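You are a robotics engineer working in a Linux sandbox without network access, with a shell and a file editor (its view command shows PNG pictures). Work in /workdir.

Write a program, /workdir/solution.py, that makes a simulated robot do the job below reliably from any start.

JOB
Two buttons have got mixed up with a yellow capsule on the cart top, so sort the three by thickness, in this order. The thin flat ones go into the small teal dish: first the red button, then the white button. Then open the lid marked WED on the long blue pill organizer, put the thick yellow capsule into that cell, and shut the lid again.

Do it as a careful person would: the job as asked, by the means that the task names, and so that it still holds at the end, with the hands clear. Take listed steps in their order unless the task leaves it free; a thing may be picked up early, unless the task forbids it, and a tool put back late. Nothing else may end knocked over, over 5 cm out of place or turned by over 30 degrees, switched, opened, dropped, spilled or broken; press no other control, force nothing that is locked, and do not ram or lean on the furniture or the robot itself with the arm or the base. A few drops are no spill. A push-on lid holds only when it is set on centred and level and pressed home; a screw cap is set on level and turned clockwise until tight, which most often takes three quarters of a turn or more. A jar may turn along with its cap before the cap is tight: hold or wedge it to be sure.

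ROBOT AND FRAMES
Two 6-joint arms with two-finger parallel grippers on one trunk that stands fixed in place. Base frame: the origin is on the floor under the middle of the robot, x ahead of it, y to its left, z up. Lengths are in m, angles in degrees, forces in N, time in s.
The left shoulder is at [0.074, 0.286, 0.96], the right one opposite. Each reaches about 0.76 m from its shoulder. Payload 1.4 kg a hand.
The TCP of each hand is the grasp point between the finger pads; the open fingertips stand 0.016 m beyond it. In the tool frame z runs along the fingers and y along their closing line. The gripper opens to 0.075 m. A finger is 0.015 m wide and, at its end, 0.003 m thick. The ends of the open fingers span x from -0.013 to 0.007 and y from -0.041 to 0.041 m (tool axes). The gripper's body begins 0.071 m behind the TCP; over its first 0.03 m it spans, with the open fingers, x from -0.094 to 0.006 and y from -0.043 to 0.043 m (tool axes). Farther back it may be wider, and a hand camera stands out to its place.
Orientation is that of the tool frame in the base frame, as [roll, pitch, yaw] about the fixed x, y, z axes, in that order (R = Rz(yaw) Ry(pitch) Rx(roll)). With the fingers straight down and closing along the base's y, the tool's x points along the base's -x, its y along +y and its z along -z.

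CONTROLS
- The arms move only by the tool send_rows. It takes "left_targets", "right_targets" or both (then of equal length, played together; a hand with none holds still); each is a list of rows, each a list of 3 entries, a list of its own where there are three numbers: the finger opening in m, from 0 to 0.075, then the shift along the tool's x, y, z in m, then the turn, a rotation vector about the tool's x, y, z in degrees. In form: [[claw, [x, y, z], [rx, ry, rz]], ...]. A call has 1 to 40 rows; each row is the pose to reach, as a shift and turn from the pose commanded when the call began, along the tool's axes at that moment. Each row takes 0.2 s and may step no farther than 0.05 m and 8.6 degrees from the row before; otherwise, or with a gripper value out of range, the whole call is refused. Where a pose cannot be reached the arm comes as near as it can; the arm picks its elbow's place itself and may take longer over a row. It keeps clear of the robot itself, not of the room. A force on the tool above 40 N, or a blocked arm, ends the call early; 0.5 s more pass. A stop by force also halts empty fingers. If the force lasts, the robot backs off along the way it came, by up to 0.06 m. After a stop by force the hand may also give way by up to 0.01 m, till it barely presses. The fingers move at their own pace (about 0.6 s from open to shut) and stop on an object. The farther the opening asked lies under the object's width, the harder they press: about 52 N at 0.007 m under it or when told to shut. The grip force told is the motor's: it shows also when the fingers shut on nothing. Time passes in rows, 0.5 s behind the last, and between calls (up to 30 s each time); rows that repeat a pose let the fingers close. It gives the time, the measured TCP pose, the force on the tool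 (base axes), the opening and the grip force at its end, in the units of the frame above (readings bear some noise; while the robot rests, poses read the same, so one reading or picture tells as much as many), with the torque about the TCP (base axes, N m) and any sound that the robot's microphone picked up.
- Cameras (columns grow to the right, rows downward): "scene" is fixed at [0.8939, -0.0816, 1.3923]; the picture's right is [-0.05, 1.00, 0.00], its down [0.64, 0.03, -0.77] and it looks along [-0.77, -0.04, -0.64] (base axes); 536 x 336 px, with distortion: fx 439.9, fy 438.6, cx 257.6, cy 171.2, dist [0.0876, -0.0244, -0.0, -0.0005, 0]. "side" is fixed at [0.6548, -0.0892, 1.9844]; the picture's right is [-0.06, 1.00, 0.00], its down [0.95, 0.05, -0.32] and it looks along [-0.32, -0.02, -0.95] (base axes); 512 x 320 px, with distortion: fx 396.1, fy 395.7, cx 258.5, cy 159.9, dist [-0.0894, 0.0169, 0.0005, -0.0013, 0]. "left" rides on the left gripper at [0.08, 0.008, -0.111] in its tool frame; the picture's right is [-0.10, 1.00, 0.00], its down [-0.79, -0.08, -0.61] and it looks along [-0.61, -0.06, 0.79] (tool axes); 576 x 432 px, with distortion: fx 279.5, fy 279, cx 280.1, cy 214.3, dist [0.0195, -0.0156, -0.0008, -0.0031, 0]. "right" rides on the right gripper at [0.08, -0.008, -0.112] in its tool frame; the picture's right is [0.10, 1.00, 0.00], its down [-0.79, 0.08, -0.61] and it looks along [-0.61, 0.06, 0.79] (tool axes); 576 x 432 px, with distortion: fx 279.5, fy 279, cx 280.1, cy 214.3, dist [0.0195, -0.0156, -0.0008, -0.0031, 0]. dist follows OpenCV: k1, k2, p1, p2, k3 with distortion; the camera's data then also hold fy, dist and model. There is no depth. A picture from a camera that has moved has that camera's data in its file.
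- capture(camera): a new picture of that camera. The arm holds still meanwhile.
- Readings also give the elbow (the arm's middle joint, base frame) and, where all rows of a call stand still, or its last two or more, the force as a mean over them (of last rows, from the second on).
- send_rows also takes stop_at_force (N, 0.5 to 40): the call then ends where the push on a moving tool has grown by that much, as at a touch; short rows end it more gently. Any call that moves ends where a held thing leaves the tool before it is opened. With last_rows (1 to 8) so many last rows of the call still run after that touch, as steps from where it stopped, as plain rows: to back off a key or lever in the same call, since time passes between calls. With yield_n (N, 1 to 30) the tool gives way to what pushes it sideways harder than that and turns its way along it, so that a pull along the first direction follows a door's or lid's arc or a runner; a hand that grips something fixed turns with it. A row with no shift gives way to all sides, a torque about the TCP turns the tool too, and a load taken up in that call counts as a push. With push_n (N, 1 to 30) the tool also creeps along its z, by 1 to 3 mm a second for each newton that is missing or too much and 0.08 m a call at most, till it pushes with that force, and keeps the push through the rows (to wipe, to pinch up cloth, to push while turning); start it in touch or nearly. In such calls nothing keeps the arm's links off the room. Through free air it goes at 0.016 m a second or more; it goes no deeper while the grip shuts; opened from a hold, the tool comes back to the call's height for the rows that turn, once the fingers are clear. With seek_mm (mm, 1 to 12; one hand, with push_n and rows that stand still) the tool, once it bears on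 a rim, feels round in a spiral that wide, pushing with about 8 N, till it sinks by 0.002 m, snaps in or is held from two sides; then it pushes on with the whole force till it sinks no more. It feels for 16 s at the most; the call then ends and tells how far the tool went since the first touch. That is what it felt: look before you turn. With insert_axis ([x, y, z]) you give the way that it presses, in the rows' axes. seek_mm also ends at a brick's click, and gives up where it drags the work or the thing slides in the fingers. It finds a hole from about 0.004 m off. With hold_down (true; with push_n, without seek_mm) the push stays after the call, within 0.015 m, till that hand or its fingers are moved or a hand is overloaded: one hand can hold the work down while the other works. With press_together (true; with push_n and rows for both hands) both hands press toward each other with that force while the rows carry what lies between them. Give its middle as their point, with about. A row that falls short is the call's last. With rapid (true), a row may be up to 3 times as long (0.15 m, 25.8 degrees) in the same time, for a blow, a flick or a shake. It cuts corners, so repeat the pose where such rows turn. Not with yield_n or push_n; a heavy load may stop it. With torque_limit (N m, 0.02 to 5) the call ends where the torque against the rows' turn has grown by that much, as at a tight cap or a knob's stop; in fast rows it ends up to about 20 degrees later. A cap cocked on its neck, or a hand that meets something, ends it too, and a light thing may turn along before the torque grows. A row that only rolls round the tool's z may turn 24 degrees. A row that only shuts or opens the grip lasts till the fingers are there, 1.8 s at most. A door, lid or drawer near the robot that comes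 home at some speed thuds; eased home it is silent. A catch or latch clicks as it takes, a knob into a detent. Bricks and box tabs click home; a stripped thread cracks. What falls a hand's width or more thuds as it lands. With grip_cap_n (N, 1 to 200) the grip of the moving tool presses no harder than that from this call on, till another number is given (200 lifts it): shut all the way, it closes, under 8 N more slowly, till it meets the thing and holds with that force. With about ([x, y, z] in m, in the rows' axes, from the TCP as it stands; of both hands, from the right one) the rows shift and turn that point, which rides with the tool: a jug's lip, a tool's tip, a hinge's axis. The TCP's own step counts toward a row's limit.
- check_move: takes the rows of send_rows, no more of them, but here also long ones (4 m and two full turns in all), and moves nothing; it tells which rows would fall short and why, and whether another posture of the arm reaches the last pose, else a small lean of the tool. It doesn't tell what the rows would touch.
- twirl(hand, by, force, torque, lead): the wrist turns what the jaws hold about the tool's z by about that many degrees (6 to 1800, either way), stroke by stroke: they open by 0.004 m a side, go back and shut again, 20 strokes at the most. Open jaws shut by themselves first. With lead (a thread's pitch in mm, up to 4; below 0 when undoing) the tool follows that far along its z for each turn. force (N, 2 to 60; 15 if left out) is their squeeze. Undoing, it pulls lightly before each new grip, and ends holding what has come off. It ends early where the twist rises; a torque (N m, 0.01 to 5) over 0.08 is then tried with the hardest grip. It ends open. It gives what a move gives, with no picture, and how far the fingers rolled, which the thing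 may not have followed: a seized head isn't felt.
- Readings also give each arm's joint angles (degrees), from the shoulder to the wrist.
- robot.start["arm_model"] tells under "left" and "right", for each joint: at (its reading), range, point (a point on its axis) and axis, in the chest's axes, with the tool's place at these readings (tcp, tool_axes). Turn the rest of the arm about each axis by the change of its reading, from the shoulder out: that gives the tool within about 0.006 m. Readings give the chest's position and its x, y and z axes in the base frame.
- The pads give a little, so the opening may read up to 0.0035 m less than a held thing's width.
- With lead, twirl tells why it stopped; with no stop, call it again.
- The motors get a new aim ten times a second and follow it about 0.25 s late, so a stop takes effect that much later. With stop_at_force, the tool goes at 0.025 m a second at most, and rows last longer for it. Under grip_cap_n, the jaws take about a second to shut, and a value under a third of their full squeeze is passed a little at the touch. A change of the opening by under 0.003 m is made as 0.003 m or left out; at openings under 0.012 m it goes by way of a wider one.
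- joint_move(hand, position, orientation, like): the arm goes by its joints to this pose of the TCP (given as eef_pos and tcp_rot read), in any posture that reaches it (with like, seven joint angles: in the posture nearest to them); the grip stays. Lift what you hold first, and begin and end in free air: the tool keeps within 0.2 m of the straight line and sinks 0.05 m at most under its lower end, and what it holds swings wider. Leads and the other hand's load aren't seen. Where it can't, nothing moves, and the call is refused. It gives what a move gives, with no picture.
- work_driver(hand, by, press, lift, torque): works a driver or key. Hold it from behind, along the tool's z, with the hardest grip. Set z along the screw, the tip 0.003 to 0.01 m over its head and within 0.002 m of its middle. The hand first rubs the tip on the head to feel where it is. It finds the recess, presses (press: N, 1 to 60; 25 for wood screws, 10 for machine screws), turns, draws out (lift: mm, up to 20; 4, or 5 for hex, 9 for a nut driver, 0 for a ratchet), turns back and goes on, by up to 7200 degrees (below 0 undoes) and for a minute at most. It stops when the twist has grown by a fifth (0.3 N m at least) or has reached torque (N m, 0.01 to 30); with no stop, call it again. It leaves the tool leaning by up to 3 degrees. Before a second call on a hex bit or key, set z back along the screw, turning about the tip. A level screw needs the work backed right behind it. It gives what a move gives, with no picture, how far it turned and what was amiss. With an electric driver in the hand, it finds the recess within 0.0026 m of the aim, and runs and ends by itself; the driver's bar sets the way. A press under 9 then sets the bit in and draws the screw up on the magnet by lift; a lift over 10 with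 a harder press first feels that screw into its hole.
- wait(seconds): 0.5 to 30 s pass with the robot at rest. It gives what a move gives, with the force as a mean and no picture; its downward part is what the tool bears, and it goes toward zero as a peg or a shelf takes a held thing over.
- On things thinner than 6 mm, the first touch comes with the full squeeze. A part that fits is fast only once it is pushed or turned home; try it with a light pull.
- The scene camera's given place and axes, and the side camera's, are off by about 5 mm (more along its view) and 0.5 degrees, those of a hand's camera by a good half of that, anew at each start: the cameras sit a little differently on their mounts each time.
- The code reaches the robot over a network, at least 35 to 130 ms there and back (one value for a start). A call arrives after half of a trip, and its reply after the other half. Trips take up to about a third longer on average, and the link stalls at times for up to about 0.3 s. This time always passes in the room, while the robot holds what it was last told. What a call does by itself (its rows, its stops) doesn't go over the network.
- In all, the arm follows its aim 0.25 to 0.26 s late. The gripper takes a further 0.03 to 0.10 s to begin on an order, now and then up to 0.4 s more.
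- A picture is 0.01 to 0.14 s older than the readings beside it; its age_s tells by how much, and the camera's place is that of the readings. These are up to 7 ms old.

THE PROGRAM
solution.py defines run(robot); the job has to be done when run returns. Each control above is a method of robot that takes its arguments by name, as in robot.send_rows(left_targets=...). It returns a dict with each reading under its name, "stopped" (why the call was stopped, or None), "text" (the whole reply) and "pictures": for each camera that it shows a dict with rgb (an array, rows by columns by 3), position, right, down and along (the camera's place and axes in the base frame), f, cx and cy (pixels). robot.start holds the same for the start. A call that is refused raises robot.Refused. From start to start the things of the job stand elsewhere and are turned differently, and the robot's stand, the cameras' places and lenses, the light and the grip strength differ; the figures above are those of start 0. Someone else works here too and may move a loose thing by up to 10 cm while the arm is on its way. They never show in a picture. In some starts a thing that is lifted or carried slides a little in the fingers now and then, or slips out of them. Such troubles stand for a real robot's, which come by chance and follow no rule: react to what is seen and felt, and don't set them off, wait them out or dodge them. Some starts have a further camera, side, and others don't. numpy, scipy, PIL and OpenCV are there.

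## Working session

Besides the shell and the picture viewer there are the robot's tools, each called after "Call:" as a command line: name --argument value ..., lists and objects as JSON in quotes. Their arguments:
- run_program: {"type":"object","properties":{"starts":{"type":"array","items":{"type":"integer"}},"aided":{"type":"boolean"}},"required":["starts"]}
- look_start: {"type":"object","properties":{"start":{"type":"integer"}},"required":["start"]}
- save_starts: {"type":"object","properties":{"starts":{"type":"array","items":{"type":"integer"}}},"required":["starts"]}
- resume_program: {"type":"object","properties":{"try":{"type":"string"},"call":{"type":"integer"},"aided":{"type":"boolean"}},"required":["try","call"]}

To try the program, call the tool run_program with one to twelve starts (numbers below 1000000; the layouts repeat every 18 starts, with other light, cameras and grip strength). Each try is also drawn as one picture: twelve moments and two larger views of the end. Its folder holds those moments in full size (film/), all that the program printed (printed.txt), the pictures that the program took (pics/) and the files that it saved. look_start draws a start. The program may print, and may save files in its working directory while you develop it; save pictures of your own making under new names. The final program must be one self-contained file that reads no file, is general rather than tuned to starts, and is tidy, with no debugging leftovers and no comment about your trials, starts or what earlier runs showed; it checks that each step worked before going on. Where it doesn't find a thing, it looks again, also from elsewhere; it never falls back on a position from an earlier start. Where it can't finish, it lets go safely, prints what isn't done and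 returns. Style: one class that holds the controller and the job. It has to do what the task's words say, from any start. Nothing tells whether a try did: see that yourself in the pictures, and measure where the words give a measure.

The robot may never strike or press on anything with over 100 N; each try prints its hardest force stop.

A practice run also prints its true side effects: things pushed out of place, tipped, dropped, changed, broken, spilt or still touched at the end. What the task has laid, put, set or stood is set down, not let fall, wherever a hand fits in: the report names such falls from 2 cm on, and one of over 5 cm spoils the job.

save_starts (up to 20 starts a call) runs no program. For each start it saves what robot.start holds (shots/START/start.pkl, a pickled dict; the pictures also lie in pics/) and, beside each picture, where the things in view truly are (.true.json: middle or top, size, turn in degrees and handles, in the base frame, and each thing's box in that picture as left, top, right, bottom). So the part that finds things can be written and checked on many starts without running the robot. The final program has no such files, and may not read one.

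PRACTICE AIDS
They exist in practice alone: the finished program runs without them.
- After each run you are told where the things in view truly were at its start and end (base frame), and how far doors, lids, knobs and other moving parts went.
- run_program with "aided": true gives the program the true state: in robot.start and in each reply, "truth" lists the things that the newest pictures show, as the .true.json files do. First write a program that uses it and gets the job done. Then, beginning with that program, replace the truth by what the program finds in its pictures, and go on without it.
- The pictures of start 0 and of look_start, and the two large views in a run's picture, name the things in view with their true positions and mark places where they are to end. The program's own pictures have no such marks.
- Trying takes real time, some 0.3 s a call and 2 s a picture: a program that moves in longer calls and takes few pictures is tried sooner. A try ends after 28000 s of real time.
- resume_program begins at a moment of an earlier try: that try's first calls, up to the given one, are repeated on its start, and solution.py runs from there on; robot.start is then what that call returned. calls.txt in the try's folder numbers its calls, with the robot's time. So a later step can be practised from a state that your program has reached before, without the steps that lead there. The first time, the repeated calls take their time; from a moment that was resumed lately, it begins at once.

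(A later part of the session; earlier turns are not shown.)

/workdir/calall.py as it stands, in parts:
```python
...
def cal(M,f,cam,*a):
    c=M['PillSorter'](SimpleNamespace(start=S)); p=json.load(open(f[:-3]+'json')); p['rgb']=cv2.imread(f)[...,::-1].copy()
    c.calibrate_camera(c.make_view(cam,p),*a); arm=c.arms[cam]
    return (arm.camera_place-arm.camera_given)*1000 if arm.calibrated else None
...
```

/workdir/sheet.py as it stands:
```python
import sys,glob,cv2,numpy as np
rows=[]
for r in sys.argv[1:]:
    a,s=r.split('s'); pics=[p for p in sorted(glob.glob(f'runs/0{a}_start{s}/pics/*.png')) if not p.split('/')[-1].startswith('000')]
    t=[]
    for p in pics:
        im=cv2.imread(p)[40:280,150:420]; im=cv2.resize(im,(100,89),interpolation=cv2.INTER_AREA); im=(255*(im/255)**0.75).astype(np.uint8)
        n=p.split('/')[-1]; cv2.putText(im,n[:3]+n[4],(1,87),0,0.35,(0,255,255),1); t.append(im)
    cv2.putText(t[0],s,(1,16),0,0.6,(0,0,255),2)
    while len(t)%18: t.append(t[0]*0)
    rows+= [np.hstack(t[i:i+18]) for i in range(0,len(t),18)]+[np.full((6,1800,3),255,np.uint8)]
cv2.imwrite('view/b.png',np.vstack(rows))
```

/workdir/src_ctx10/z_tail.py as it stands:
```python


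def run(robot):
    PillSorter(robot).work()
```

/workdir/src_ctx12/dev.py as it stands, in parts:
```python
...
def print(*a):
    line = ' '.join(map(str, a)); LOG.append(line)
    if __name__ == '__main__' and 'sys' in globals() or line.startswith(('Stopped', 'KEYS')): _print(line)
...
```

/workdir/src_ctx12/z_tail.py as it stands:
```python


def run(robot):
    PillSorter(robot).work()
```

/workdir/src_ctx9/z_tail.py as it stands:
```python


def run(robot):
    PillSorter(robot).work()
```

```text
truly, at the start (base frame, m): coat button middle [0.393, 0.035, 0.802], turned 26.0 degrees; pill dish middle [0.548, -0.111, 0.81], turned 45.0 degrees; coat button middle [0.356, -0.113, 0.802], turned -94.0 degrees; morning pill organizer wednesday lid middle [0.465, 0.106, 0.826], turned to -0.0 degrees (shut 0.0, open 110.0); fish oil capsule middle [0.385, 0.109, 0.805], turned -159.0 degrees; morning pill organizer wednesday cell top [0.47, 0.106, 0.804], turned -90.0 degrees; microwave power dial middle [0.383, 0.37, 1.04], turned to 180.0 degrees (shut 0.0, open 180.0); microwave timer middle [0.383, 0.37, 0.93], turned to 0.0 degrees (shut 0.0, open 200.0); morning pill organizer monday lid middle [0.465, 0.177, 0.826], turned to -0.0 degrees (shut 0.0, open 110.0); morning pill organizer sunday lid middle [0.465, 0.213, 0.826], turned to -0.0 degrees (shut 0.0, open 110.0); morning pill organizer tuesday lid middle [0.465, 0.142, 0.826], turned to -0.0 degrees (shut 0.0, open 110.0); morning pill organizer thursday lid middle [0.465, 0.07, 0.826], turned to -0.0 degrees (shut 0.0, open 110.0); morning pill organizer middle [0.47, 0.106, 0.812], turned -90.0 degrees; morning pill organizer saturday lid middle [0.465, -0.001, 0.826], turned to -0.0 degrees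 (shut 0.0, open 110.0); morning pill organizer friday lid middle [0.465, 0.034, 0.826], turned to -0.0 degrees (shut 0.0, open 110.0); cart leaf bracket middle [0.339, 0.384, 0.733], turned to 0.0 degrees (shut 0.0, open 90.0)
truly, at the end (base frame, m): coat button middle [0.576, -0.106, 0.807], turned 25.0 degrees; pill dish middle [0.549, -0.106, 0.81], turned 43.0 degrees; coat button middle [0.539, -0.107, 0.807], turned -97.0 degrees; morning pill organizer wednesday lid middle [0.468, 0.107, 0.826], turned to -0.0 degrees (shut 0.0, open 110.0); morning pill organizer wednesday cell top [0.473, 0.107, 0.804], turned -91.0 degrees; microwave power dial middle [0.383, 0.37, 1.04], turned to 180.0 degrees (shut 0.0, open 180.0); morning pill organizer sunday lid middle [0.469, 0.214, 0.826], turned to -0.0 degrees (shut 0.0, open 110.0); morning pill organizer monday lid middle [0.468, 0.178, 0.826], turned to -0.0 degrees (shut 0.0, open 110.0); cart leaf bracket middle [0.339, 0.384, 0.733], turned to 0.0 degrees (shut 0.0, open 90.0); morning pill organizer tuesday lid middle [0.468, 0.142, 0.826], turned to -0.0 degrees (shut 0.0, open 110.0); morning pill organizer middle [0.473, 0.107, 0.812], turned -91.0 degrees; morning pill organizer thursday lid middle [0.467, 0.071, 0.826], turned to -0.0 degrees (shut 0.0, open 110.0); morning pill organizer friday lid middle [0.467, 0.035, 0.826], turned to -0.0 degrees (shut 0.0, open 110.0); morning pill organizer saturday lid middle [0.467, 0.0, 0.826], turned to -0.0 degrees (shut 0.0, open 110.0); microwave door middle [0.403, 0.626, 0.972], turned to 0.0 degrees (shut 0.0, open 100.0); utensil carousel turntable middle [0.5, 0.518, 1.148], turned to 0.0 degrees (shut 0.0, open 360.0)
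truly, parts that move: morning pill organizer wednesday lid turns from 0 (shut) to 110 (open) degrees: -0 at the start, -0 to 107.6 on the way, -0 at the end; microwave power dial turns from 0 (shut) to 180 (open) degrees: 180 at the start, 180 to 180 on the way, 180 at the end; microwave timer turns from 0 (shut) to 200 (open) degrees: 0 at the start, 0 to 0 on the way, 0 at the end; morning pill organizer monday lid turns from 0 (shut) to 110 (open) degrees: -0 at the start, -0 to -0 on the way, -0 at the end; morning pill organizer sunday lid turns from 0 (shut) to 110 (open) degrees: -0 at the start, -0 to -0 on the way, -0 at the end; morning pill organizer tuesday lid turns from 0 (shut) to 110 (open) degrees: -0 at the start, -0 to -0 on the way, -0 at the end; morning pill organizer thursday lid turns from 0 (shut) to 110 (open) degrees: -0 at the start, -0 to -0 on the way, -0 at the end; morning pill organizer saturday lid turns from 0 (shut) to 110 (open) degrees: -0 at the start, -0 to -0 on the way, -0 at the end

start 92: the program ran to its end; ended at 454 s after 197 calls; force stops 0; side effects: none; picture: runs/059_start92/film.png
truly, at the start (base frame, m): coat button middle [0.358, 0.008, 0.802], turned 146.0 degrees; pill dish middle [0.53, -0.174, 0.81], turned -15.0 degrees; coat button middle [0.396, -0.026, 0.802], turned -31.0 degrees; morning pill organizer wednesday lid middle [0.465, 0.059, 0.826], turned to -0.0 degrees (shut 0.0, open 110.0); fish oil capsule middle [0.412, 0.038, 0.805], turned -66.0 degrees; morning pill organizer wednesday cell top [0.47, 0.059, 0.804], turned -90.0 degrees; microwave power dial middle [0.383, 0.32, 1.04], turned to 180.0 degrees (shut 0.0, open 180.0); microwave timer middle [0.383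, 0.32, 0.93], turned to 0.0 degrees (shut 0.0, open 200.0); morning pill organizer sunday lid middle [0.465, 0.166, 0.826], turned to -0.0 degrees (shut 0.0, open 110.0); morning pill organizer monday lid middle [0.465, 0.13, 0.826], turned to -0.0 degrees (shut 0.0, open 110.0); morning pill organizer tuesday lid middle [0.465, 0.095, 0.826], turned to -0.0 degrees (shut 0.0, open 110.0); morning pill organizer saturday lid middle [0.465, -0.048, 0.826], turned to -0.0 degrees (shut 0.0, open 110.0); morning pill organizer friday lid middle [0.465, -0.013, 0.826], turned to -0.0 degrees (shut 0.0, open 110.0); morning pill organizer thursday lid middle [0.465, 0.023, 0.826], turned to -0.0 degrees (shut 0.0, open 110.0); morning pill organizer middle [0.47, 0.059, 0.812], turned -90.0 degrees; cart leaf bracket middle [0.339, 0.334, 0.733], turned to 0.0 degrees (shut 0.0, open 90.0)
truly, at the end (base frame, m): coat button middle [0.517, -0.171, 0.807], turned 147.0 degrees; pill dish middle [0.532, -0.169, 0.81], turned -15.0 degrees; coat button middle [0.554, -0.172, 0.807], turned -30.0 degrees; morning pill organizer wednesday lid middle [0.47, 0.061, 0.826], turned to -0.0 degrees (shut 0.0, open 110.0); morning pill organizer wednesday cell top [0.475, 0.06, 0.804], turned -91.0 degrees; microwave timer middle [0.383, 0.32, 0.93], turned to 0.0 degrees (shut 0.0, open 200.0); microwave power dial middle [0.383, 0.32, 1.04], turned to 180.0 degrees (shut 0.0, open 180.0); cart leaf bracket middle [0.339, 0.334, 0.733], turned to 0.0 degrees (shut 0.0, open 90.0); morning pill organizer sunday lid middle [0.472, 0.168, 0.826], turned to -0.0 degrees (shut 0.0, open 110.0); morning pill organizer monday lid middle [0.471, 0.132, 0.826], turned to -0.0 degrees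 (shut 0.0, open 110.0); morning pill organizer tuesday lid middle [0.471, 0.096, 0.826], turned to -0.0 degrees (shut 0.0, open 110.0); microwave door middle [0.403, 0.576, 0.972], turned to 0.0 degrees (shut 0.0, open 100.0); morning pill organizer middle [0.475, 0.061, 0.812], turned -91.0 degrees; morning pill organizer saturday lid middle [0.468, -0.047, 0.826], turned to -0.0 degrees (shut 0.0, open 110.0); morning pill organizer thursday lid middle [0.469, 0.025, 0.826], turned to -0.0 degrees (shut 0.0, open 110.0); utensil carousel turntable middle [0.5, 0.468, 1.148], turned to 0.0 degrees (shut 0.0, open 360.0)
truly, parts that move: morning pill organizer wednesday lid turns from 0 (shut) to 110 (open) degrees: -0 at the start, -0 to 104.1 on the way, -0 at the end; microwave power dial turns from 0 (shut) to 180 (open) degrees: 180 at the start, 180 to 180 on the way, 180 at the end; microwave timer turns from 0 (shut) to 200 (open) degrees: 0 at the start, 0 to 0 on the way, 0 at the end; morning pill organizer sunday lid turns from 0 (shut) to 110 (open) degrees: -0 at the start, -0 to -0 on the way, -0 at the end; morning pill organizer monday lid turns from 0 (shut) to 110 (open) degrees: -0 at the start, -0 to -0 on the way, -0 at the end; morning pill organizer tuesday lid turns from 0 (shut) to 110 (open) degrees: -0 at the start, -0 to -0 on the way, -0 at the end; morning pill organizer saturday lid turns from 0 (shut) to 110 (open) degrees: -0 at the start, -0 to -0 on the way, -0 at the end; morning pill organizer friday lid turns from 0 (shut) to 110 (open) degrees: -0 at the start, -0 to -0 on the way, -0 at the end

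start 93: the program ran to its end; ended at 759 s after 319 calls; force stops 0; side effects: none; picture: runs/059_start93/film.png
truly, at the start (base frame, m): coat button middle [0.396, -0.053, 0.802], turned 56.0 degrees; pill dish middle [0.516, -0.195, 0.81], turned 124.0 degrees; coat button middle [0.39, -0.109, 0.802], turned 119.0 degrees; morning pill organizer wednesday lid middle [0.495, 0.02, 0.826], turned to -0.0 degrees (shut 0.0, open 110.0); fish oil capsule middle [0.437, 0.009, 0.805], turned 26.0 degrees; morning pill organizer wednesday cell top [0.5, 0.02, 0.804], turned -90.0 degrees; microwave timer middle [0.383, 0.32, 0.93], turned to 0.0 degrees (shut 0.0, open 200.0); morning pill organizer saturday lid middle [0.495, -0.087, 0.826], turned to -0.0 degrees (shut 0.0, open 110.0); morning pill organizer friday lid middle [0.495, -0.052, 0.826], turned to -0.0 degrees (shut 0.0, open 110.0); morning pill organizer monday lid middle [0.495, 0.091, 0.826], turned to -0.0 degrees (shut 0.0, open 110.0); morning pill organizer tuesday lid middle [0.495, 0.056, 0.826], turned to -0.0 degrees (shut 0.0, open 110.0); morning pill organizer sunday lid middle [0.495, 0.127, 0.826], turned to -0.0 degrees (shut 0.0, open 110.0); morning pill organizer thursday lid middle [0.495, -0.016, 0.826], turned to -0.0 degrees (shut 0.0, open 110.0); morning pill organizer middle [0.5, 0.02, 0.812], turned -90.0 degrees; cart leaf bracket middle [0.339, 0.334, 0.733], turned to 0.0 degrees (shut 0.0, open 90.0)
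truly, at the end (base frame, m): coat button middle [0.497, -0.196, 0.807], turned 56.0 degrees; pill dish middle [0.518, -0.196, 0.81], turned 125.0 degrees; coat button middle [0.536, -0.197, 0.807], turned 117.0 degrees; morning pill organizer wednesday lid middle [0.513, 0.025, 0.826], turned to -0.0 degrees (shut 0.0, open 110.0); fish oil capsule middle [0.52, 0.025, 0.809], turned 4.0 degrees; morning pill organizer wednesday cell top [0.518, 0.025, 0.804], turned -91.0 degrees; cart leaf bracket middle [0.339, 0.334, 0.733], turned to 0.0 degrees (shut 0.0, open 90.0); morning pill organizer sunday lid middle [0.514, 0.132, 0.826], turned to -0.0 degrees (shut 0.0, open 110.0); microwave door middle [0.403, 0.576, 0.972], turned to 0.0 degrees (shut 0.0, open 100.0); morning pill organizer monday lid middle [0.514, 0.097, 0.826], turned to -0.0 degrees (shut 0.0, open 110.0); utensil carousel turntable middle [0.5, 0.468, 1.148], turned to 0.0 degrees (shut 0.0, open 360.0); morning pill organizer saturday lid middle [0.511, -0.082, 0.826], turned to -0.0 degrees (shut 0.0, open 110.0); morning pill organizer tuesday lid middle [0.513, 0.061, 0.826], turned to -0.0 degrees (shut 0.0, open 110.0); microwave middle [0.591, 0.52, 0.967], turned -90.0 degrees; morning pill organizer friday lid middle [0.511, -0.046, 0.826], turned to -0.0 degrees (shut 0.0, open 110.0); morning pill organizer middle [0.518, 0.025, 0.812], turned -91.0 degrees
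truly, parts that move: morning pill organizer wednesday lid turns from 0 (shut) to 110 (open) degrees: -0 at the start, -0 to 106.7 on the way, -0 at the end; microwave timer turns from 0 (shut) to 200 (open) degrees: 0 at the start, 0 to 0 on the way, 0 at the end; morning pill organizer saturday lid turns from 0 (shut) to 110 (open) degrees: -0 at the start, -0 to -0 on the way, -0 at the end; morning pill organizer friday lid turns from 0 (shut) to 110 (open) degrees: -0 at the start, -0 to -0 on the way, -0 at the end; morning pill organizer monday lid turns from 0 (shut) to 110 (open) degrees: -0 at the start, -0 to -0 on the way, -0 at the end; morning pill organizer tuesday lid turns from 0 (shut) to 110 (open) degrees: -0 at the start, -0 to -0 on the way, -0 at the end; morning pill organizer sunday lid turns from 0 (shut) to 110 (open) degrees: -0 at the start, -0 to -0 on the way, -0 at the end; morning pill organizer thursday lid turns from 0 (shut) to 110 (open) degrees: -0 at the start, -0 to -0 on the way, -0 at the end

start 94: the program ran to its end; ended at 388 s after 167 calls; force stops 1, the hardest at 40 N; side effects: none; picture: runs/059_start94/film.png
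truly, at the start (base frame, m): coat button middle [0.382, 0.037, 0.802], turned 128.0 degrees; pill dish middle [0.52, -0.092, 0.81], turned 125.0 degrees; coat button middle [0.371, -0.108, 0.802], turned 115.0 degrees; morning pill organizer wednesday lid middle [0.465, 0.117, 0.826], turned to -0.0 degrees (shut 0.0, open 110.0); fish oil capsule middle [0.391, 0.086, 0.805], turned 164.0 degrees; morning pill organizer wednesday cell top [0.47, 0.117, 0.804], turned -90.0 degrees; microwave power dial middle [0.383, 0.37, 1.04], turned to 180.0 degrees (shut 0.0, open 180.0); microwave timer middle [0.383, 0.37, 0.93], turned to 0.0 degrees (shut 0.0, open 200.0); morning pill organizer monday lid middle [0.465, 0.188, 0.826], turned to -0.0 degrees (shut 0.0, open 110.0); morning pill organizer sunday lid middle [0.465, 0.224, 0.826], turned to -0.0 degrees (shut 0.0, open 110.0); morning pill organizer tuesday lid middle [0.465, 0.153, 0.826], turned to -0.0 degrees (shut 0.0, open 110.0); morning pill organizer thursday lid middle [0.465, 0.081, 0.826], turned to -0.0 degrees (shut 0.0, open 110.0); morning pill organizer middle [0.47, 0.117, 0.812], turned -90.0 degrees; morning pill organizer saturday lid middle [0.465, 0.01, 0.826], turned to -0.0 degrees (shut 0.0, open 110.0); morning pill organizer friday lid middle [0.465, 0.045, 0.826], turned to -0.0 degrees (shut 0.0, open 110.0); cart leaf bracket middle [0.339, 0.384, 0.733], turned to 0.0 degrees (shut 0.0, open 90.0)
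truly, at the end (base frame, m): coat button middle [0.507, -0.091, 0.807], turned 128.0 degrees; pill dish middle [0.521, -0.092, 0.81], turned 126.0 degrees; coat button middle [0.541, -0.093, 0.807], turned 114.0 degrees; morning pill organizer wednesday lid middle [0.472, 0.118, 0.826], turned to -0.0 degrees (shut 0.0, open 110.0); morning pill organizer wednesday cell top [0.477, 0.118, 0.804], turned -92.0 degrees; microwave timer middle [0.383, 0.37, 0.93], turned to 0.0 degrees (shut 0.0, open 200.0); microwave power dial middle [0.383, 0.37, 1.04], turned to 180.0 degrees (shut 0.0, open 180.0); morning pill organizer sunday lid middle [0.475, 0.225, 0.826], turned to -0.0 degrees (shut 0.0, open 110.0); cart leaf bracket middle [0.339, 0.384, 0.733], turned to 0.0 degrees (shut 0.0, open 90.0); morning pill organizer monday lid middle [0.474, 0.189, 0.826], turned to -0.0 degrees (shut 0.0, open 110.0); morning pill organizer tuesday lid middle [0.473, 0.154, 0.826], turned to -0.0 degrees (shut 0.0, open 110.0); morning pill organizer middle [0.477, 0.118, 0.812], turned -92.0 degrees; morning pill organizer thursday lid middle [0.47, 0.082, 0.826], turned to -0.0 degrees (shut 0.0, open 110.0); morning pill organizer friday lid middle [0.469, 0.047, 0.826], turned to -0.0 degrees (shut 0.0, open 110.0); morning pill organizer saturday lid middle [0.468, 0.011, 0.826], turned to -0.0 degrees (shut 0.0, open 110.0); microwave door middle [0.403, 0.626, 0.972], turned to 0.0 degrees (shut 0.0, open 100.0)
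truly, parts that move: morning pill organizer wednesday lid turns from 0 (shut) to 110 (open) degrees: -0 at the start, -0 to 106.6 on the way, -0 at the end; microwave power dial turns from 0 (shut) to 180 (open) degrees: 180 at the start, 180 to 180 on the way, 180 at the end; microwave timer turns from 0 (shut) to 200 (open) degrees: 0 at the start, 0 to 0 on the way, 0 at the end; morning pill organizer monday lid turns from 0 (shut) to 110 (open) degrees: -0 at the start, -0 to -0 on the way, -0 at the end; morning pill organizer sunday lid turns from 0 (shut) to 110 (open) degrees: -0 at the start, -0 to -0 on the way, -0 at the end; morning pill organizer tuesday lid turns from 0 (shut) to 110 (open) degrees: -0 at the start, -0 to -0 on the way, -0 at the end; morning pill organizer thursday lid turns from 0 (shut) to 110 (open) degrees: -0 at the start, -0 to -0 on the way, -0 at the end; morning pill organizer saturday lid turns from 0 (shut) to 110 (open) degrees: -0 at the start, -0 to -0 on the way, -0 at the end
```

```bash
cd /workdir; python3 sheet.py 59s85 59s93; awk '$1>=78 && $1<=150 {printf "%s:%s(%s) ", $1, substr($4,1,4), int($2)}' runs/059_start85/calls.txt
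python3 - <<'E'
src=open('/workdir/calall.py').read().split("same=0")[0]; exec(src)
for s in (85,93):
  for cam in ('right','left'):
    for f in [f for f in sorted(glob.glob(f'runs/059_start{s}/pics/*_{cam}.png')) if '/000_' not in f][:3]:
        r=[cal(new,f,cam,x) for x in (0.4,0.6)]; print('\n',f[5:],[None if a is None else a.round(1).tolist() for a in r],end='')
E
```

```text
78:send(197) 79:send(200) 80:send(202) 81:capt(202) 82:send(203) 83:send(206) 84:send(207) 85:send(209) 86:send(211) 87:send(212) 88:send(215) 89:send(216) 90:send(218) 91:send(223) 92:send(225) 93:wait(226) 94:join(227) 95:send(228) 96:join(229) 97:send(231) 98:send(233) 99:send(235) 100:capt(235) 101:send(237) 102:send(240) 103:send(242) 104:send(246) 105:send(249) 106:join(250) 107:send(253) 108:send(262) 109:send(263) 110:send(271) 111:send(275) 112:capt(275) 113:send(278) 114:send(287) 115:send(289) 116:capt(289) 117:send(293) 118:send(294) 119:send(302) 120:capt(302) 121:send(304) 122:send(306) 123:send(309) 124:send(312) 125:send(314) 126:capt(314) 127:send(316) 128:capt(316) 129:send(319) 130:send(320) 131:send(323) 132:send(325) 133:send(329) 134:send(333) 135:join(334) 136:send(336) 137:send(345) 138:send(346) 139:send(355) 140:send(358) 141:capt(359) 142:send(361) 143:send(370) 144:send(372) 145:capt(372) 146:send(376) 147:send(377) 148:send(385) 149:capt(385) 150:send(387) 
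 059_start85/pics/004_right.png [None, None]
 059_start85/pics/008_right.png [[0.8, -1.7, 0.5], [0.8, -1.7, 0.2]]
 059_start85/pics/011_right.png [None, None]
 059_start85/pics/079_left.png [None, None]
 059_start85/pics/083_left.png [[-2.4, 3.9, -0.4], [-2.3, 4.0, -0.9]]
 059_start85/pics/086_left.png [None, [-2.3, 4.0, -0.8]]
 059_start93/pics/005_right.png [None, [-2.2, 4.1, 2.2]]
 059_start93/pics/009_right.png [[-2.1, 4.1, 1.5], [-2.1, 4.1, 1.3]]
 059_start93/pics/012_right.png [None, None]
 059_start93/pics/084_left.png [None, None]
 059_start93/pics/087_left.png [[-0.4, -0.5, -1.8], [-0.4, -0.5, -2.1]]
 059_start93/pics/090_left.png [[-0.5, -0.5, -1.9], [-0.4, -0.5, -2.1]]
```

View /workdir/view/b.png

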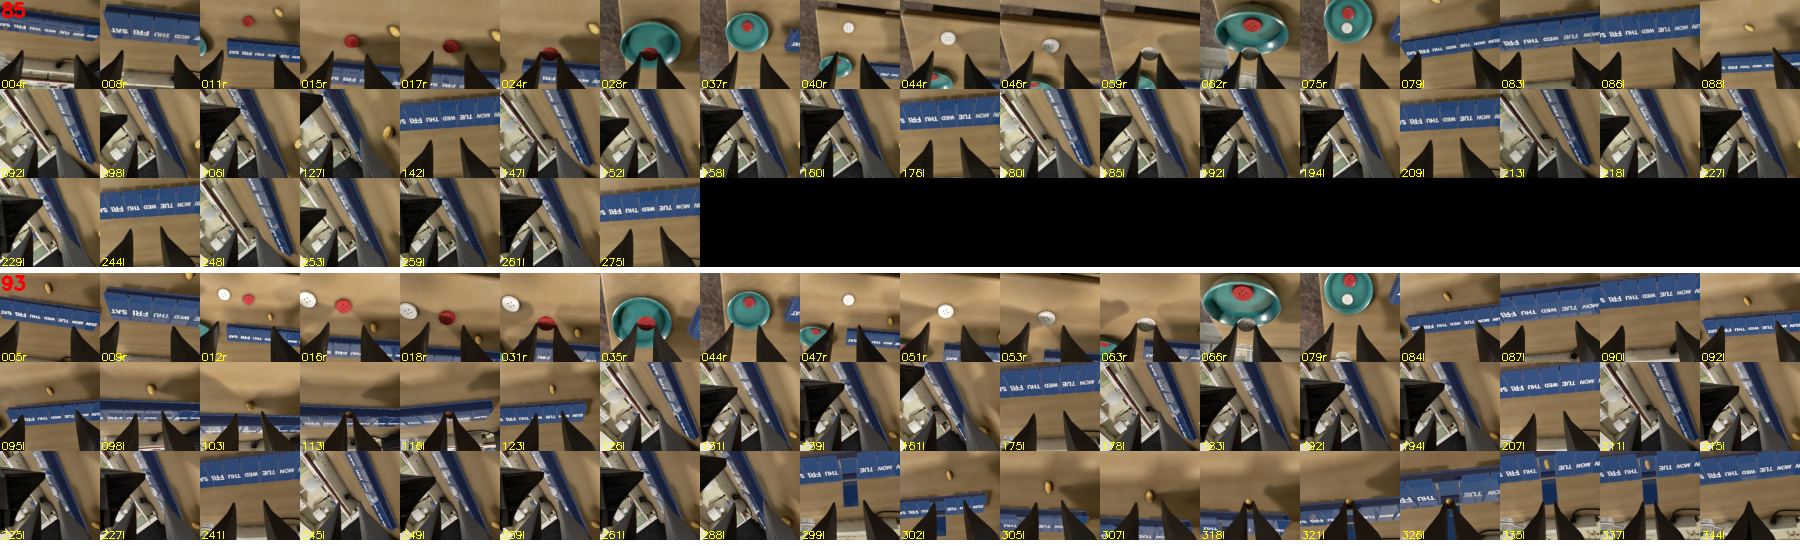

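```bash
cd /workdir; cat exp/all.py; sed -n 1,200p src/dev.py | cut -c1-150 | head -90; cat mkres.py
```

```text
def job(c):
    c.work()

import pickle, time
_print = print
LOG = []
def print(*a):
    line = ' '.join(map(str, a)); LOG.append(line)
    if __name__ == '__main__' and 'sys' in globals() or line.startswith(('Stopped', 'KEYS')): _print(line)
np.set_printoptions(precision=1, suppress=True, linewidth=200)
KEY = {RED: 'button', WHITE: 'button', CAPSULE: 'capsule', DISH: 'dish', ORGANIZER: 'organizer'}
def rays_px(v,r): return cv2.projectPoints(np.c_[r,np.ones(len(r))],np.zeros(3),np.zeros(3),v.matrix,v.dist)[0].reshape(-1,2)
def overlay(c,v,sc=2,gamma=0.7,title=''):
    im=(255*(np.clip(v.rgb,0,255)/255)**gamma).astype(np.uint8)[:,:,::-1]
    im=cv2.resize(im,None,fx=sc,fy=sc,interpolation=cv2.INTER_CUBIC)
    P=lambda px:np.round(((px+.5)*sc-.5)*16).astype(np.int32)
    for n,p in c.things.items():
        for s in c.solids(n,p,c.floor_under(n,p)):
            h=silhouette(s,v.position,v.axes)
            if np.abs(h).max()<1.7: cv2.polylines(im,[P(rays_px(v,h))],True,(0,255,0) if n in v.found else (255,255,255),1,cv2.LINE_AA,4)
    R=[f.seen[0] for f in v.found.values()]+list(getattr(v,'tipdebug',[0,0,[]])[2])
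    if v.camera in HANDS:
        a=c.arms[v.camera]
        for s in finger_solids(c.reading[v.camera+'_finger_gap'],FINGER[:2]):
            cv2.polylines(im,[P(rays_px(v,silhouette(s,a.camera_place,a.camera_axes)))],True,(255,255,0),1,cv2.LINE_AA,4)
    for r in R:
        for p in P(rays_px(v,r)): cv2.circle(im,tuple(map(int,p)),14,(255,0,255),-1,cv2.LINE_AA,4)
    cv2.putText(im,title,(4,40),0,1,(0,255,255),2)
    return im

class Spy:
    def __init__(s, robot):
        s.r, s.start, s.Refused, s.n, s.truth = robot, robot.start, robot.Refused, 0, robot.start.get('truth') or []
        s.keys = set(); s.known = {}
    def __getattr__(s, k):
        def f(**kw):
            s.n += 1
            o = getattr(s.r, k)(**kw)
            s.truth = o.get('truth') or s.truth
            for t in o.get('truth') or []:
                if 'centre' in t and t['name'].endswith(('button', 'capsule', 'dish', 'organizer')):
                    old = s.known.setdefault(t['name'], [])
                    if not any(np.hypot(*np.subtract(p, t['centre'])[:2]) < 0.006 for p in old):
                        old.append(t['centre']); print(f'   #{s.n} AT', t['name'], t['centre'], t['yaw'])
            extra = [l for l in o['text'].split('\n') if l and not l.startswith(('left', 'right', 'time_s', 'chest', 'stops so far')) or 'reach' in l]
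            if k != 'capture' and (extra or o['stopped']): print(f'   #{s.n} |', '' if o['stopped'] else extra, str(o['stopped'] or '')[:90], o.get('h
            s.keys |= set(o)
            return o
        return f

class Dev(PillSorter):
    def __init__(self, robot):
        self.shots, self.moves = [], []
        super().__init__(Spy(robot))
    def true(self, key):
        return [t for t in self.robot.truth if t['name'].endswith(key)]
    def state(self):
        o, l = self.true('organizer'), self.true('wednesday lid')
        others = [(t['name'].split()[-2], t['now']) for t in self.true('day lid') if 'wednes' not in t['name'] and abs(t['now']) > 0.5]
        return f"org {[(t['centre'], t['yaw'], t['tilt']) for t in o]} lid {[t['now'] for t in l]} {others or ''}"
    def make_view(self, camera, picture):
        v = super().make_view(camera, picture); v.picture = picture
        return v
    def measure(self, view, *a, **k):
        import copy
        before = copy.deepcopy({k: v for k, v in self.__dict__.items() if k not in ('robot', 'shots', 'reading', 'moves')})
        before['reading'] = {k: v for k, v in self.reading.items() if k not in ('pictures', 'truth')}
        v = super().measure(view, *a, **k)
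        n = self.robot.n
        self.shots.append((n, v.camera, v.picture, before, self.robot.truth, a))
        line = f'#{n} look {v.camera} err {self.error[v.camera]} {"A" if v.anchored else ""}'
        off = np.zeros(2)
        o = self.true('organizer')
        if o and ORGANIZER in self.things: off = (self.things[ORGANIZER][:2] - o[0]['centre'][:2]) * 1000
        for name in v.found:
            T = self.true(KEY[name]); line += f' {name[:3]}'
            if T:
                t = min(T, key=lambda t: np.hypot(*(self.things[name][:2] - t['centre'][:2])))
                line += f"{(self.things[name][:2] - t['centre'][:2]) * 1000 - off * (name != ORGANIZER)}"
            else: line += f'{self.things[name] * [1000, 1000, 1]}'
        if v.camera in HANDS and not self.arms[v.camera].calibrated: line += ' UNCAL'
        print(line)
        cv2.imwrite(f'o{n:03d}_{v.camera}.jpg', overlay(self, v, title=f'{n} {v.camera}'))
        return v
    def choose(self, hand, options, *a, **k):
        b = super().choose(hand, options, *a, **k)
        print('   plan', hand, b and {k: (round(float(v), 3) if np.isscalar(v) and not isinstance(v, str) else v) for k, v in vars(b).items() if k not
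        return b
    def measure_lid(self, view):
        super().measure_lid(view); print('   LID', self.lid_angle, self.state())
    def cell_is_filled(self, view):
        r = super().cell_is_filled(view); print('   FILLED', r, [(t['centre'], t['yaw']) for t in self.true('capsule')]); return r
# mkres.py run(s start) n exp/x.py : solution.py that continues from the look at call n (resume_program try, call=n)
exec(open('rp.py').read().split("if __name__")[0])
import base64,os,zlib
S,shots,M=load(sys.argv[1]); before=[s for s in shots if s[0]==int(sys.argv[2])][-1][3]
blob=base64.b64encode(zlib.compress(pickle.dumps(before))).decode()
open('/tmp/res.py','w').write(f'''
import base64, zlib
def run(robot):
    c = Dev.__new__(Dev); c.shots, c.moves, c.robot = [], [], Spy(robot); c.robot.n = {sys.argv[2]}
    c.__dict__.update(pickle.loads(zlib.decompress(base64.b64decode("{blob}"))))
    c.reading.update({{k: v for k, v in robot.start.items() if k != "pictures"}})
    try: job(c)
    finally: c.dump(); print('KEYS', 'calls', c.robot.n)
''')
os.system(f'./build.sh src/dev.py /tmp/res.py {sys.argv[3]}')
```

```bash
cd /workdir && sed -n 91,200p src/dev.py | cut -c1-230; ./build.sh src/dev.py exp/all.py
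```

```text
    def bear(self, hand, force, **k):
        ok = super().bear(hand, force, **k)
        print(f"#{self.robot.n} bear {hand} {force} F {self.reading[hand+'_force']} tip {(self.tip(hand)-self.on_organizer(np.zeros(3)))*1000}", self.state())
        return ok
    def glide(self, hand, poses, *a, **k):
        ok = super().glide(hand, poses, *a, **k)
        p, R = self.pose(hand)
        print(f"#{self.robot.n} t={self.reading['time_s']} {hand} tip to {(poses[-1][0]+poses[-1][1]@TIP-self.top*UP)*1000} miss {(p-poses[-1][0])*1000} {np.linalg.norm(to_vector(R@poses[-1][1].T)):.1f}deg F {self.reading[hand+'_f
        return ok
    def send(self, hand, aims, **k):
        ok = super().send(hand, aims, **k)
        q = self.joint_angles(hand); qa = self.inverse(hand, self.arms[hand].aim, q)
        J = self.forward(hand, q)[2]
        self.moves.append((self.robot.n, hand, qa, q, np.array(self.reading[hand+'_joint angles']), np.r_[self.reading[hand+'_force'], self.reading[hand+'_ft_torque']], J, self.arms[hand].rising.copy()))
        return ok
    def grip(self, hand, *a, **k):
        r = super().grip(hand, *a, **k)
        print(f"#{self.robot.n} {hand} grip {a} -> {self.reading[hand+'_finger_gap']} {self.reading[hand+'_grasp_force']}", f'tip {self.in_organizer(self.tip(hand))*1000}' if ORGANIZER in self.things else '', self.state() if hand 
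        return r
    def relax(self, hand):
        super().relax(hand); print(f"#{self.robot.n} relax {hand} F {self.reading[hand+'_force']}", self.state())
    def dump(self):
        open('log.txt', 'w').write('\n'.join(LOG) + '\n')
        pickle.dump((self.robot.start, self.shots, self.moves), open('shots.pkl', 'wb'))
for _n in 'survey sort_button pick_up put_in_dish set_aside open_lid hold_organizer undo_catch swing_lid fill_cell put_in_cell lower_lid press_lid shut_lid'.split():
    def _f(self, *a, _n=_n, **k):
        print(f'== {_n}', *[x for x in a if isinstance(x, (str, float))], f'#{self.robot.n}')
        return getattr(PillSorter, _n)(self, *a, **k)
    setattr(Dev, _n, _f)
def run(robot):
    c = Dev(robot)
    try: job(c)
    finally:
        c.dump(); print('KEYS', 'calls', c.robot.n, 'cpu', round(time.process_time()))
```

Call:
run_program --starts '[85,93]' --aided true

```text
start 85: the program ran to its end; ended at 396 s after 162 calls; force stops 0; side effects: none; picture: runs/060_start85/film.png
truly, at the start (base frame, m): coat button middle [0.425, 0.043, 0.802], turned -52.0 degrees; pill dish middle [0.495, -0.109, 0.81], turned 78.0 degrees; coat button middle [0.367, -0.085, 0.802], turned -178.0 degrees; morning pill organizer wednesday lid middle [0.497, 0.12, 0.826], turned to -0.0 degrees (shut 0.0, open 110.0); fish oil capsule middle [0.397, 0.105, 0.805], turned 53.0 degrees; morning pill organizer wednesday cell top [0.502, 0.12, 0.804], turned -90.0 degrees; morning pill organizer tuesday lid middle [0.497, 0.156, 0.826], turned to -0.0 degrees (shut 0.0, open 110.0); morning pill organizer monday lid middle [0.497, 0.191, 0.826], turned to -0.0 degrees (shut 0.0, open 110.0); microwave timer middle [0.383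, 0.42, 0.93], turned to 0.0 degrees (shut 0.0, open 200.0); morning pill organizer sunday lid middle [0.497, 0.227, 0.826], turned to -0.0 degrees (shut 0.0, open 110.0); morning pill organizer thursday lid middle [0.497, 0.084, 0.826], turned to -0.0 degrees (shut 0.0, open 110.0); morning pill organizer middle [0.502, 0.12, 0.812], turned -90.0 degrees; morning pill organizer friday lid middle [0.497, 0.048, 0.826], turned to -0.0 degrees (shut 0.0, open 110.0); morning pill organizer saturday lid middle [0.497, 0.013, 0.826], turned to -0.0 degrees (shut 0.0, open 110.0); cart leaf bracket middle [0.339, 0.434, 0.733], turned to 0.0 degrees (shut 0.0, open 90.0)
truly, at the end (base frame, m): coat button middle [0.481, -0.111, 0.807], turned -52.0 degrees; pill dish middle [0.495, -0.109, 0.81], turned 78.0 degrees; coat button middle [0.51, -0.11, 0.807], turned -178.0 degrees; morning pill organizer wednesday lid middle [0.501, 0.121, 0.826], turned to -0.0 degrees (shut 0.0, open 110.0); fish oil capsule middle [0.516, 0.112, 0.809], turned -9.0 degrees; morning pill organizer wednesday cell top [0.506, 0.121, 0.804], turned -91.0 degrees; morning pill organizer sunday lid middle [0.503, 0.228, 0.826], turned to -0.0 degrees (shut 0.0, open 110.0); cart leaf bracket middle [0.339, 0.434, 0.733], turned to 0.0 degrees (shut 0.0, open 90.0); morning pill organizer monday lid middle [0.503, 0.192, 0.826], turned to -0.0 degrees (shut 0.0, open 110.0); morning pill organizer tuesday lid middle [0.502, 0.156, 0.826], turned to -0.0 degrees (shut 0.0, open 110.0); morning pill organizer middle [0.506, 0.121, 0.812], turned -91.0 degrees; morning pill organizer thursday lid middle [0.501, 0.085, 0.826], turned to -0.0 degrees (shut 0.0, open 110.0); morning pill organizer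 friday lid middle [0.5, 0.049, 0.826], turned to -0.0 degrees (shut 0.0, open 110.0); morning pill organizer saturday lid middle [0.499, 0.014, 0.826], turned to -0.0 degrees (shut 0.0, open 110.0); microwave middle [0.591, 0.62, 0.967], turned -90.0 degrees; cart drop leaf middle [0.315, 0.4, 0.539], turned to -0.0 degrees (shut 0.0, open 90.0)
truly, parts that move: morning pill organizer wednesday lid turns from 0 (shut) to 110 (open) degrees: -0 at the start, -0 to 106.8 on the way, -0 at the end; morning pill organizer tuesday lid turns from 0 (shut) to 110 (open) degrees: -0 at the start, -0 to -0 on the way, -0 at the end; morning pill organizer monday lid turns from 0 (shut) to 110 (open) degrees: -0 at the start, -0 to -0 on the way, -0 at the end; microwave timer turns from 0 (shut) to 200 (open) degrees: 0 at the start, 0 to 0 on the way, 0 at the end; morning pill organizer sunday lid turns from 0 (shut) to 110 (open) degrees: -0 at the start, -0 to -0 on the way, -0 at the end; morning pill organizer thursday lid turns from 0 (shut) to 110 (open) degrees: -0 at the start, -0 to -0 on the way, -0 at the end; morning pill organizer friday lid turns from 0 (shut) to 110 (open) degrees: -0 at the start, -0 to -0 on the way, -0 at the end; morning pill organizer saturday lid turns from 0 (shut) to 110 (open) degrees: -0 at the start, -0 to -0 on the way, -0 at the end
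KEYS calls 162 cpu 40

start 93: the program ran to its end; ended at 444 s after 187 calls; force stops 0; side effects: none; picture: runs/060_start93/film.png
truly, at the start (base frame, m): coat button middle [0.396, -0.053, 0.802], turned 56.0 degrees; pill dish middle [0.516, -0.195, 0.81], turned 124.0 degrees; coat button middle [0.39, -0.109, 0.802], turned 119.0 degrees; morning pill organizer wednesday lid middle [0.495, 0.02, 0.826], turned to -0.0 degrees (shut 0.0, open 110.0); fish oil capsule middle [0.437, 0.009, 0.805], turned 26.0 degrees; morning pill organizer wednesday cell top [0.5, 0.02, 0.804], turned -90.0 degrees; microwave timer middle [0.383, 0.32, 0.93], turned to 0.0 degrees (shut 0.0, open 200.0); morning pill organizer saturday lid middle [0.495, -0.087, 0.826], turned to -0.0 degrees (shut 0.0, open 110.0); morning pill organizer friday lid middle [0.495, -0.052, 0.826], turned to -0.0 degrees (shut 0.0, open 110.0); morning pill organizer monday lid middle [0.495, 0.091, 0.826], turned to -0.0 degrees (shut 0.0, open 110.0); morning pill organizer tuesday lid middle [0.495, 0.056, 0.826], turned to -0.0 degrees (shut 0.0, open 110.0); morning pill organizer sunday lid middle [0.495, 0.127, 0.826], turned to -0.0 degrees (shut 0.0, open 110.0); morning pill organizer thursday lid middle [0.495, -0.016, 0.826], turned to -0.0 degrees (shut 0.0, open 110.0); morning pill organizer middle [0.5, 0.02, 0.812], turned -90.0 degrees; cart leaf bracket middle [0.339, 0.334, 0.733], turned to 0.0 degrees (shut 0.0, open 90.0)
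truly, at the end (base frame, m): coat button middle [0.5, -0.196, 0.807], turned 57.0 degrees; pill dish middle [0.516, -0.195, 0.81], turned 124.0 degrees; coat button middle [0.536, -0.196, 0.807], turned 117.0 degrees; morning pill organizer wednesday lid middle [0.5, 0.02, 0.826], turned to -0.0 degrees (shut 0.0, open 110.0); fish oil capsule middle [0.504, 0.019, 0.809], turned 9.0 degrees; morning pill organizer wednesday cell top [0.505, 0.019, 0.804], turned -92.0 degrees; cart leaf bracket middle [0.339, 0.334, 0.733], turned to 0.0 degrees (shut 0.0, open 90.0); morning pill organizer sunday lid middle [0.504, 0.127, 0.826], turned to -0.0 degrees (shut 0.0, open 110.0); microwave door middle [0.403, 0.576, 0.972], turned to 0.0 degrees (shut 0.0, open 100.0); morning pill organizer monday lid middle [0.503, 0.091, 0.826], turned to -0.0 degrees (shut 0.0, open 110.0); morning pill organizer saturday lid middle [0.497, -0.087, 0.826], turned to -0.0 degrees (shut 0.0, open 110.0); utensil carousel turntable middle [0.5, 0.468, 1.148], turned to 0.0 degrees (shut 0.0, open 360.0); morning pill organizer tuesday lid middle [0.501, 0.055, 0.826], turned to -0.0 degrees (shut 0.0, open 110.0); morning pill organizer friday lid middle [0.498, -0.052, 0.826], turned to -0.0 degrees (shut 0.0, open 110.0); microwave middle [0.591, 0.52, 0.967], turned -90.0 degrees; morning pill organizer thursday lid middle [0.499, -0.016, 0.826], turned to -0.0 degrees (shut 0.0, open 110.0)
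truly, parts that move: morning pill organizer wednesday lid turns from 0 (shut) to 110 (open) degrees: -0 at the start, -0 to 107.2 on the way, -0 at the end; microwave timer turns from 0 (shut) to 200 (open) degrees: 0 at the start, 0 to 0 on the way, 0 at the end; morning pill organizer saturday lid turns from 0 (shut) to 110 (open) degrees: -0 at the start, -0 to -0 on the way, -0 at the end; morning pill organizer friday lid turns from 0 (shut) to 110 (open) degrees: -0 at the start, -0 to -0 on the way, -0 at the end; morning pill organizer monday lid turns from 0 (shut) to 110 (open) degrees: -0 at the start, -0 to -0 on the way, -0 at the end; morning pill organizer tuesday lid turns from 0 (shut) to 110 (open) degrees: -0 at the start, -0 to -0 on the way, -0 at the end; morning pill organizer sunday lid turns from 0 (shut) to 110 (open) degrees: -0 at the start, -0 to -0 on the way, -0 at the end; morning pill organizer thursday lid turns from 0 (shut) to 110 (open) degrees: -0 at the start, -0 to -0 on the way, -0 at the end
KEYS calls 187 cpu 50
```

```bash
cd /workdir && ls runs/059_start85 runs/059_start85/film | tr '\n' ' '; echo; awk '$1>=66 && $1<=104 {printf "%s:%s(%s) ", $1, substr($4,1,4), $2}' runs/059_start85/calls.txt; echo; sed -n '/== hold_organizer/,/== fill_cell/p' runs/060_start85/log.txt | cut -c1-200 | sed 's/org \[.*\] lid/lid/' | head -48
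```

```text
runs/059_start85: calls.txt film film.png pics printed.txt solution.py  runs/059_start85/film: 00_0s.png 01_29s.png 02_58s.png 03_93s.png 04_118s.png 05_157s.png 06_201s.png 07_251s.png 08_319s.png 09_417s.png 10_526s.png 11_622s.png 
66:send(163.1) 67:capt(163.2) 68:send(166.3) 69:send(174.0) 70:capt(174.2) 71:send(178.0) 72:send(180.9) 73:send(188.6) 74:capt(188.7) 75:send(190.9) 76:send(192.5) 77:send(194.4) 78:send(197.6) 79:send(200.8) 80:send(202.1) 81:capt(202.2) 82:send(203.6) 83:send(206.1) 84:send(207.9) 85:send(209.5) 86:send(211.2) 87:send(212.8) 88:send(215.5) 89:send(216.9) 90:send(218.8) 91:send(223.4) 92:send(225.7) 93:wait(226.9) 94:join(227.7) 95:send(228.9) 96:join(229.8) 97:send(231.0) 98:send(233.8) 99:send(235.3) 100:capt(235.4) 101:send(237.8) 102:send(240.1) 103:send(242.7) 104:send(246.2) 
== hold_organizer #72
   plan right {'gap': 0.0, 'room': 0.041, 'merit': 12.0} lean 34 head 74
#73 right grip (0.0, 20.0) -> 0.0 42.4 tip [-237.9 -403.   149.8] 
#74 t=193.0 right tip to [492.4  40.9  60.6] miss [ 2.6 -0.9  3.5] 0.6deg F [-0.4, -0.7, 1.4] 
#75 look left err [-6.4 -2.6  6.3  2.8 -2.6 -3.4] A org[ 4.2 -1. ]
#76 t=195.3 right tip to [492.4  41.3  37.6] miss [ 0.2 -0.1 -0.5] 0.5deg F [-0.6, 0.5, 0.6] 
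#77 t=197.4 right tip to [492.4  41.3  28.6] miss [0.2 1.2 2.5] 0.3deg F [0.9, -0.8, 2.3] 
#78 bear right [-0. -0. -8.] F [-4.4, -3.5, 8.8] tip [-13.5 -77.9  28.9] lid [-0.0] 
#79 bear right [ -0.  -0. -16.] F [-1.8, -1.5, 18.8] tip [-13.4 -79.6  27.1] lid [-0.0] 
#81 look left err [-6.6 -2.7  6.4  2.8 -2.6 -3.3] A org[ 4.4 -1. ]
== undo_catch 0.0 #81
#82 left grip (0.026,) -> 0.0264 0.1 tip [-74.3 -52.1  65.9] lid [-0.0] 
#83 t=209.2 left tip to [448.  100.4  37. ] miss [-0.4  0.6 -0.2] 0.2deg F [-0.3, -0.6, 2.6] 
#84 t=211.0 left tip to [457.  100.2  27. ] miss [ 7.1 -5.   6.1] 1.3deg F [-2.1, -0.4, 2.2] 
#85 t=212.9 left tip to [457.  100.2  27. ] miss [ 2.6 -0.6  1.7] 0.7deg F [0.4, -0.3, 0.3] 
#86 t=214.5 left tip to [457.  100.2  27. ] miss [-2.3  1.8 -4.2] 0.9deg F [1.2, -0.1, -2.9] 
#87 t=216.2 left tip to [457.  100.2  27. ] miss [0.  1.3 1. ] 0.3deg F [-0.6, 0.9, -2.3] 
#88 t=218.8 left tip to [479.5  99.7  27. ] miss [-0.6 -0.9  1.1] 0.5deg F [-3.4, 0.9, 1.3] 
#89 left grip (0.02,) -> 0.0203 0.0 tip [-28.1 -19.9  25. ] lid [-0.0] 
#90 t=222.3 left tip to [478.5  99.7  16. ] miss [ 1.  -0.6  4.4] 0.8deg F [-2.8, 1.1, 3.1] 
#91 bear left [ -0.  -0. -11.] F [1.1, -0.7, 7.4] tip [-29.4 -19.6  17.7] lid [-0.0] 
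#92 left grip (0.0165, 55.0) -> 0.0177 2.7 tip [-28.1 -20.7  18.6] lid [-0.0] 
#93 left grip (0.013, 55.0) -> 0.0142 9.5 tip [-27.6 -20.9  19.9] lid [0.1] 
   #94 |  stopped in row 1 (left hand): the held thing left the tool; the commanded pose is now the  
#96 relax left F [-0.8, -0.2, 1.0] lid [5.4] 
#96 left grip (0.0095, 55.0) -> 0.009 2.3 tip [-25.5 -22.4  25.1] lid [5.4] 
#97 left grip (0.02,) -> 0.02 0.0 tip [-25.5 -22.4  25.2] lid [5.4] 
#98 relax left F [-0.6, -0.3, -0.2] lid [5.3] 
#99 left grip (0.026,) -> 0.0258 0.1 tip [-25.5 -22.4  25.2] lid [5.3] 
#100 t=240.2 left tip to [441.  100.6  45. ] miss [-1.4 -1.5 -0.9] 0.5deg F [3.0, -0.2, -2.4] 
== swing_lid #100
#101 left grip (0.04,) -> 0.04 0.1 tip [-66.4 -21.7  44.3] lid [5.1] 
#102 look left err [-7.5 -2.6  6.4  2.3 -3.  -3.4]  org[ 1.5 -1. ]
#103 t=244.2 left tip to [465.7 107.4  32.9] miss [-0.2 -0.6  0.8] 0.2deg F [-1.6, 0.9, 1.8] 
#104 t=246.5 left tip to [483.7 107.   32.9] miss [ 0.2 -1.6  1.6] 0.5deg F [-3.2, 0.7, 2.2] 
#105 t=249.1 left tip to [491.2 107.8  65.8] miss [-0.7 -0.9 -1.2] 0.4deg F [-0.2, -0.9, -3.0] 
#106 t=252.8 left tip to [555.2 106.4  94.3] miss [-0.6 -0.8  1.9] 0.6deg F [-3.6, 1.2, 1.3] 
#107 t=256.4 left tip to [449.8 112.7 106.9] miss [ 0.8 -0.   0.7] 0.3deg F [3.2, -1.5, -1.0] 
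#108 relax right F [-2.2, -0.4, 1.0] lid [106.8] 
#109 t=260.0 right tip to [496.5  41.9  81.3] miss [-2.9 -0.7 -8.7] 1.1deg F [0.5, 0.3, -1.9] 
#111 t=269.6 right tip to [ 260. -280.  150.] miss [1.  0.8 3. ] 0.8deg F [1.4, 0.0, 0.1] 
   plan left {'gap': 0.04, 'room': 0.066, 'merit': 12.0} lean 10 head 0
#113 t=282.0 left tip to [487.5 119.  120. ] miss [-0.4 -0.5  2.1] 0.6deg F [-3.0, 0.6, -1.1] 
#114 look left err [-7.8 -3.7  1.4  1.  -5.2 -4. ] A org[ 0.9 -0.8] whi[ 0.9 -2.7]
   LID 108 lid [106.8] 
== fill_cell #114
```

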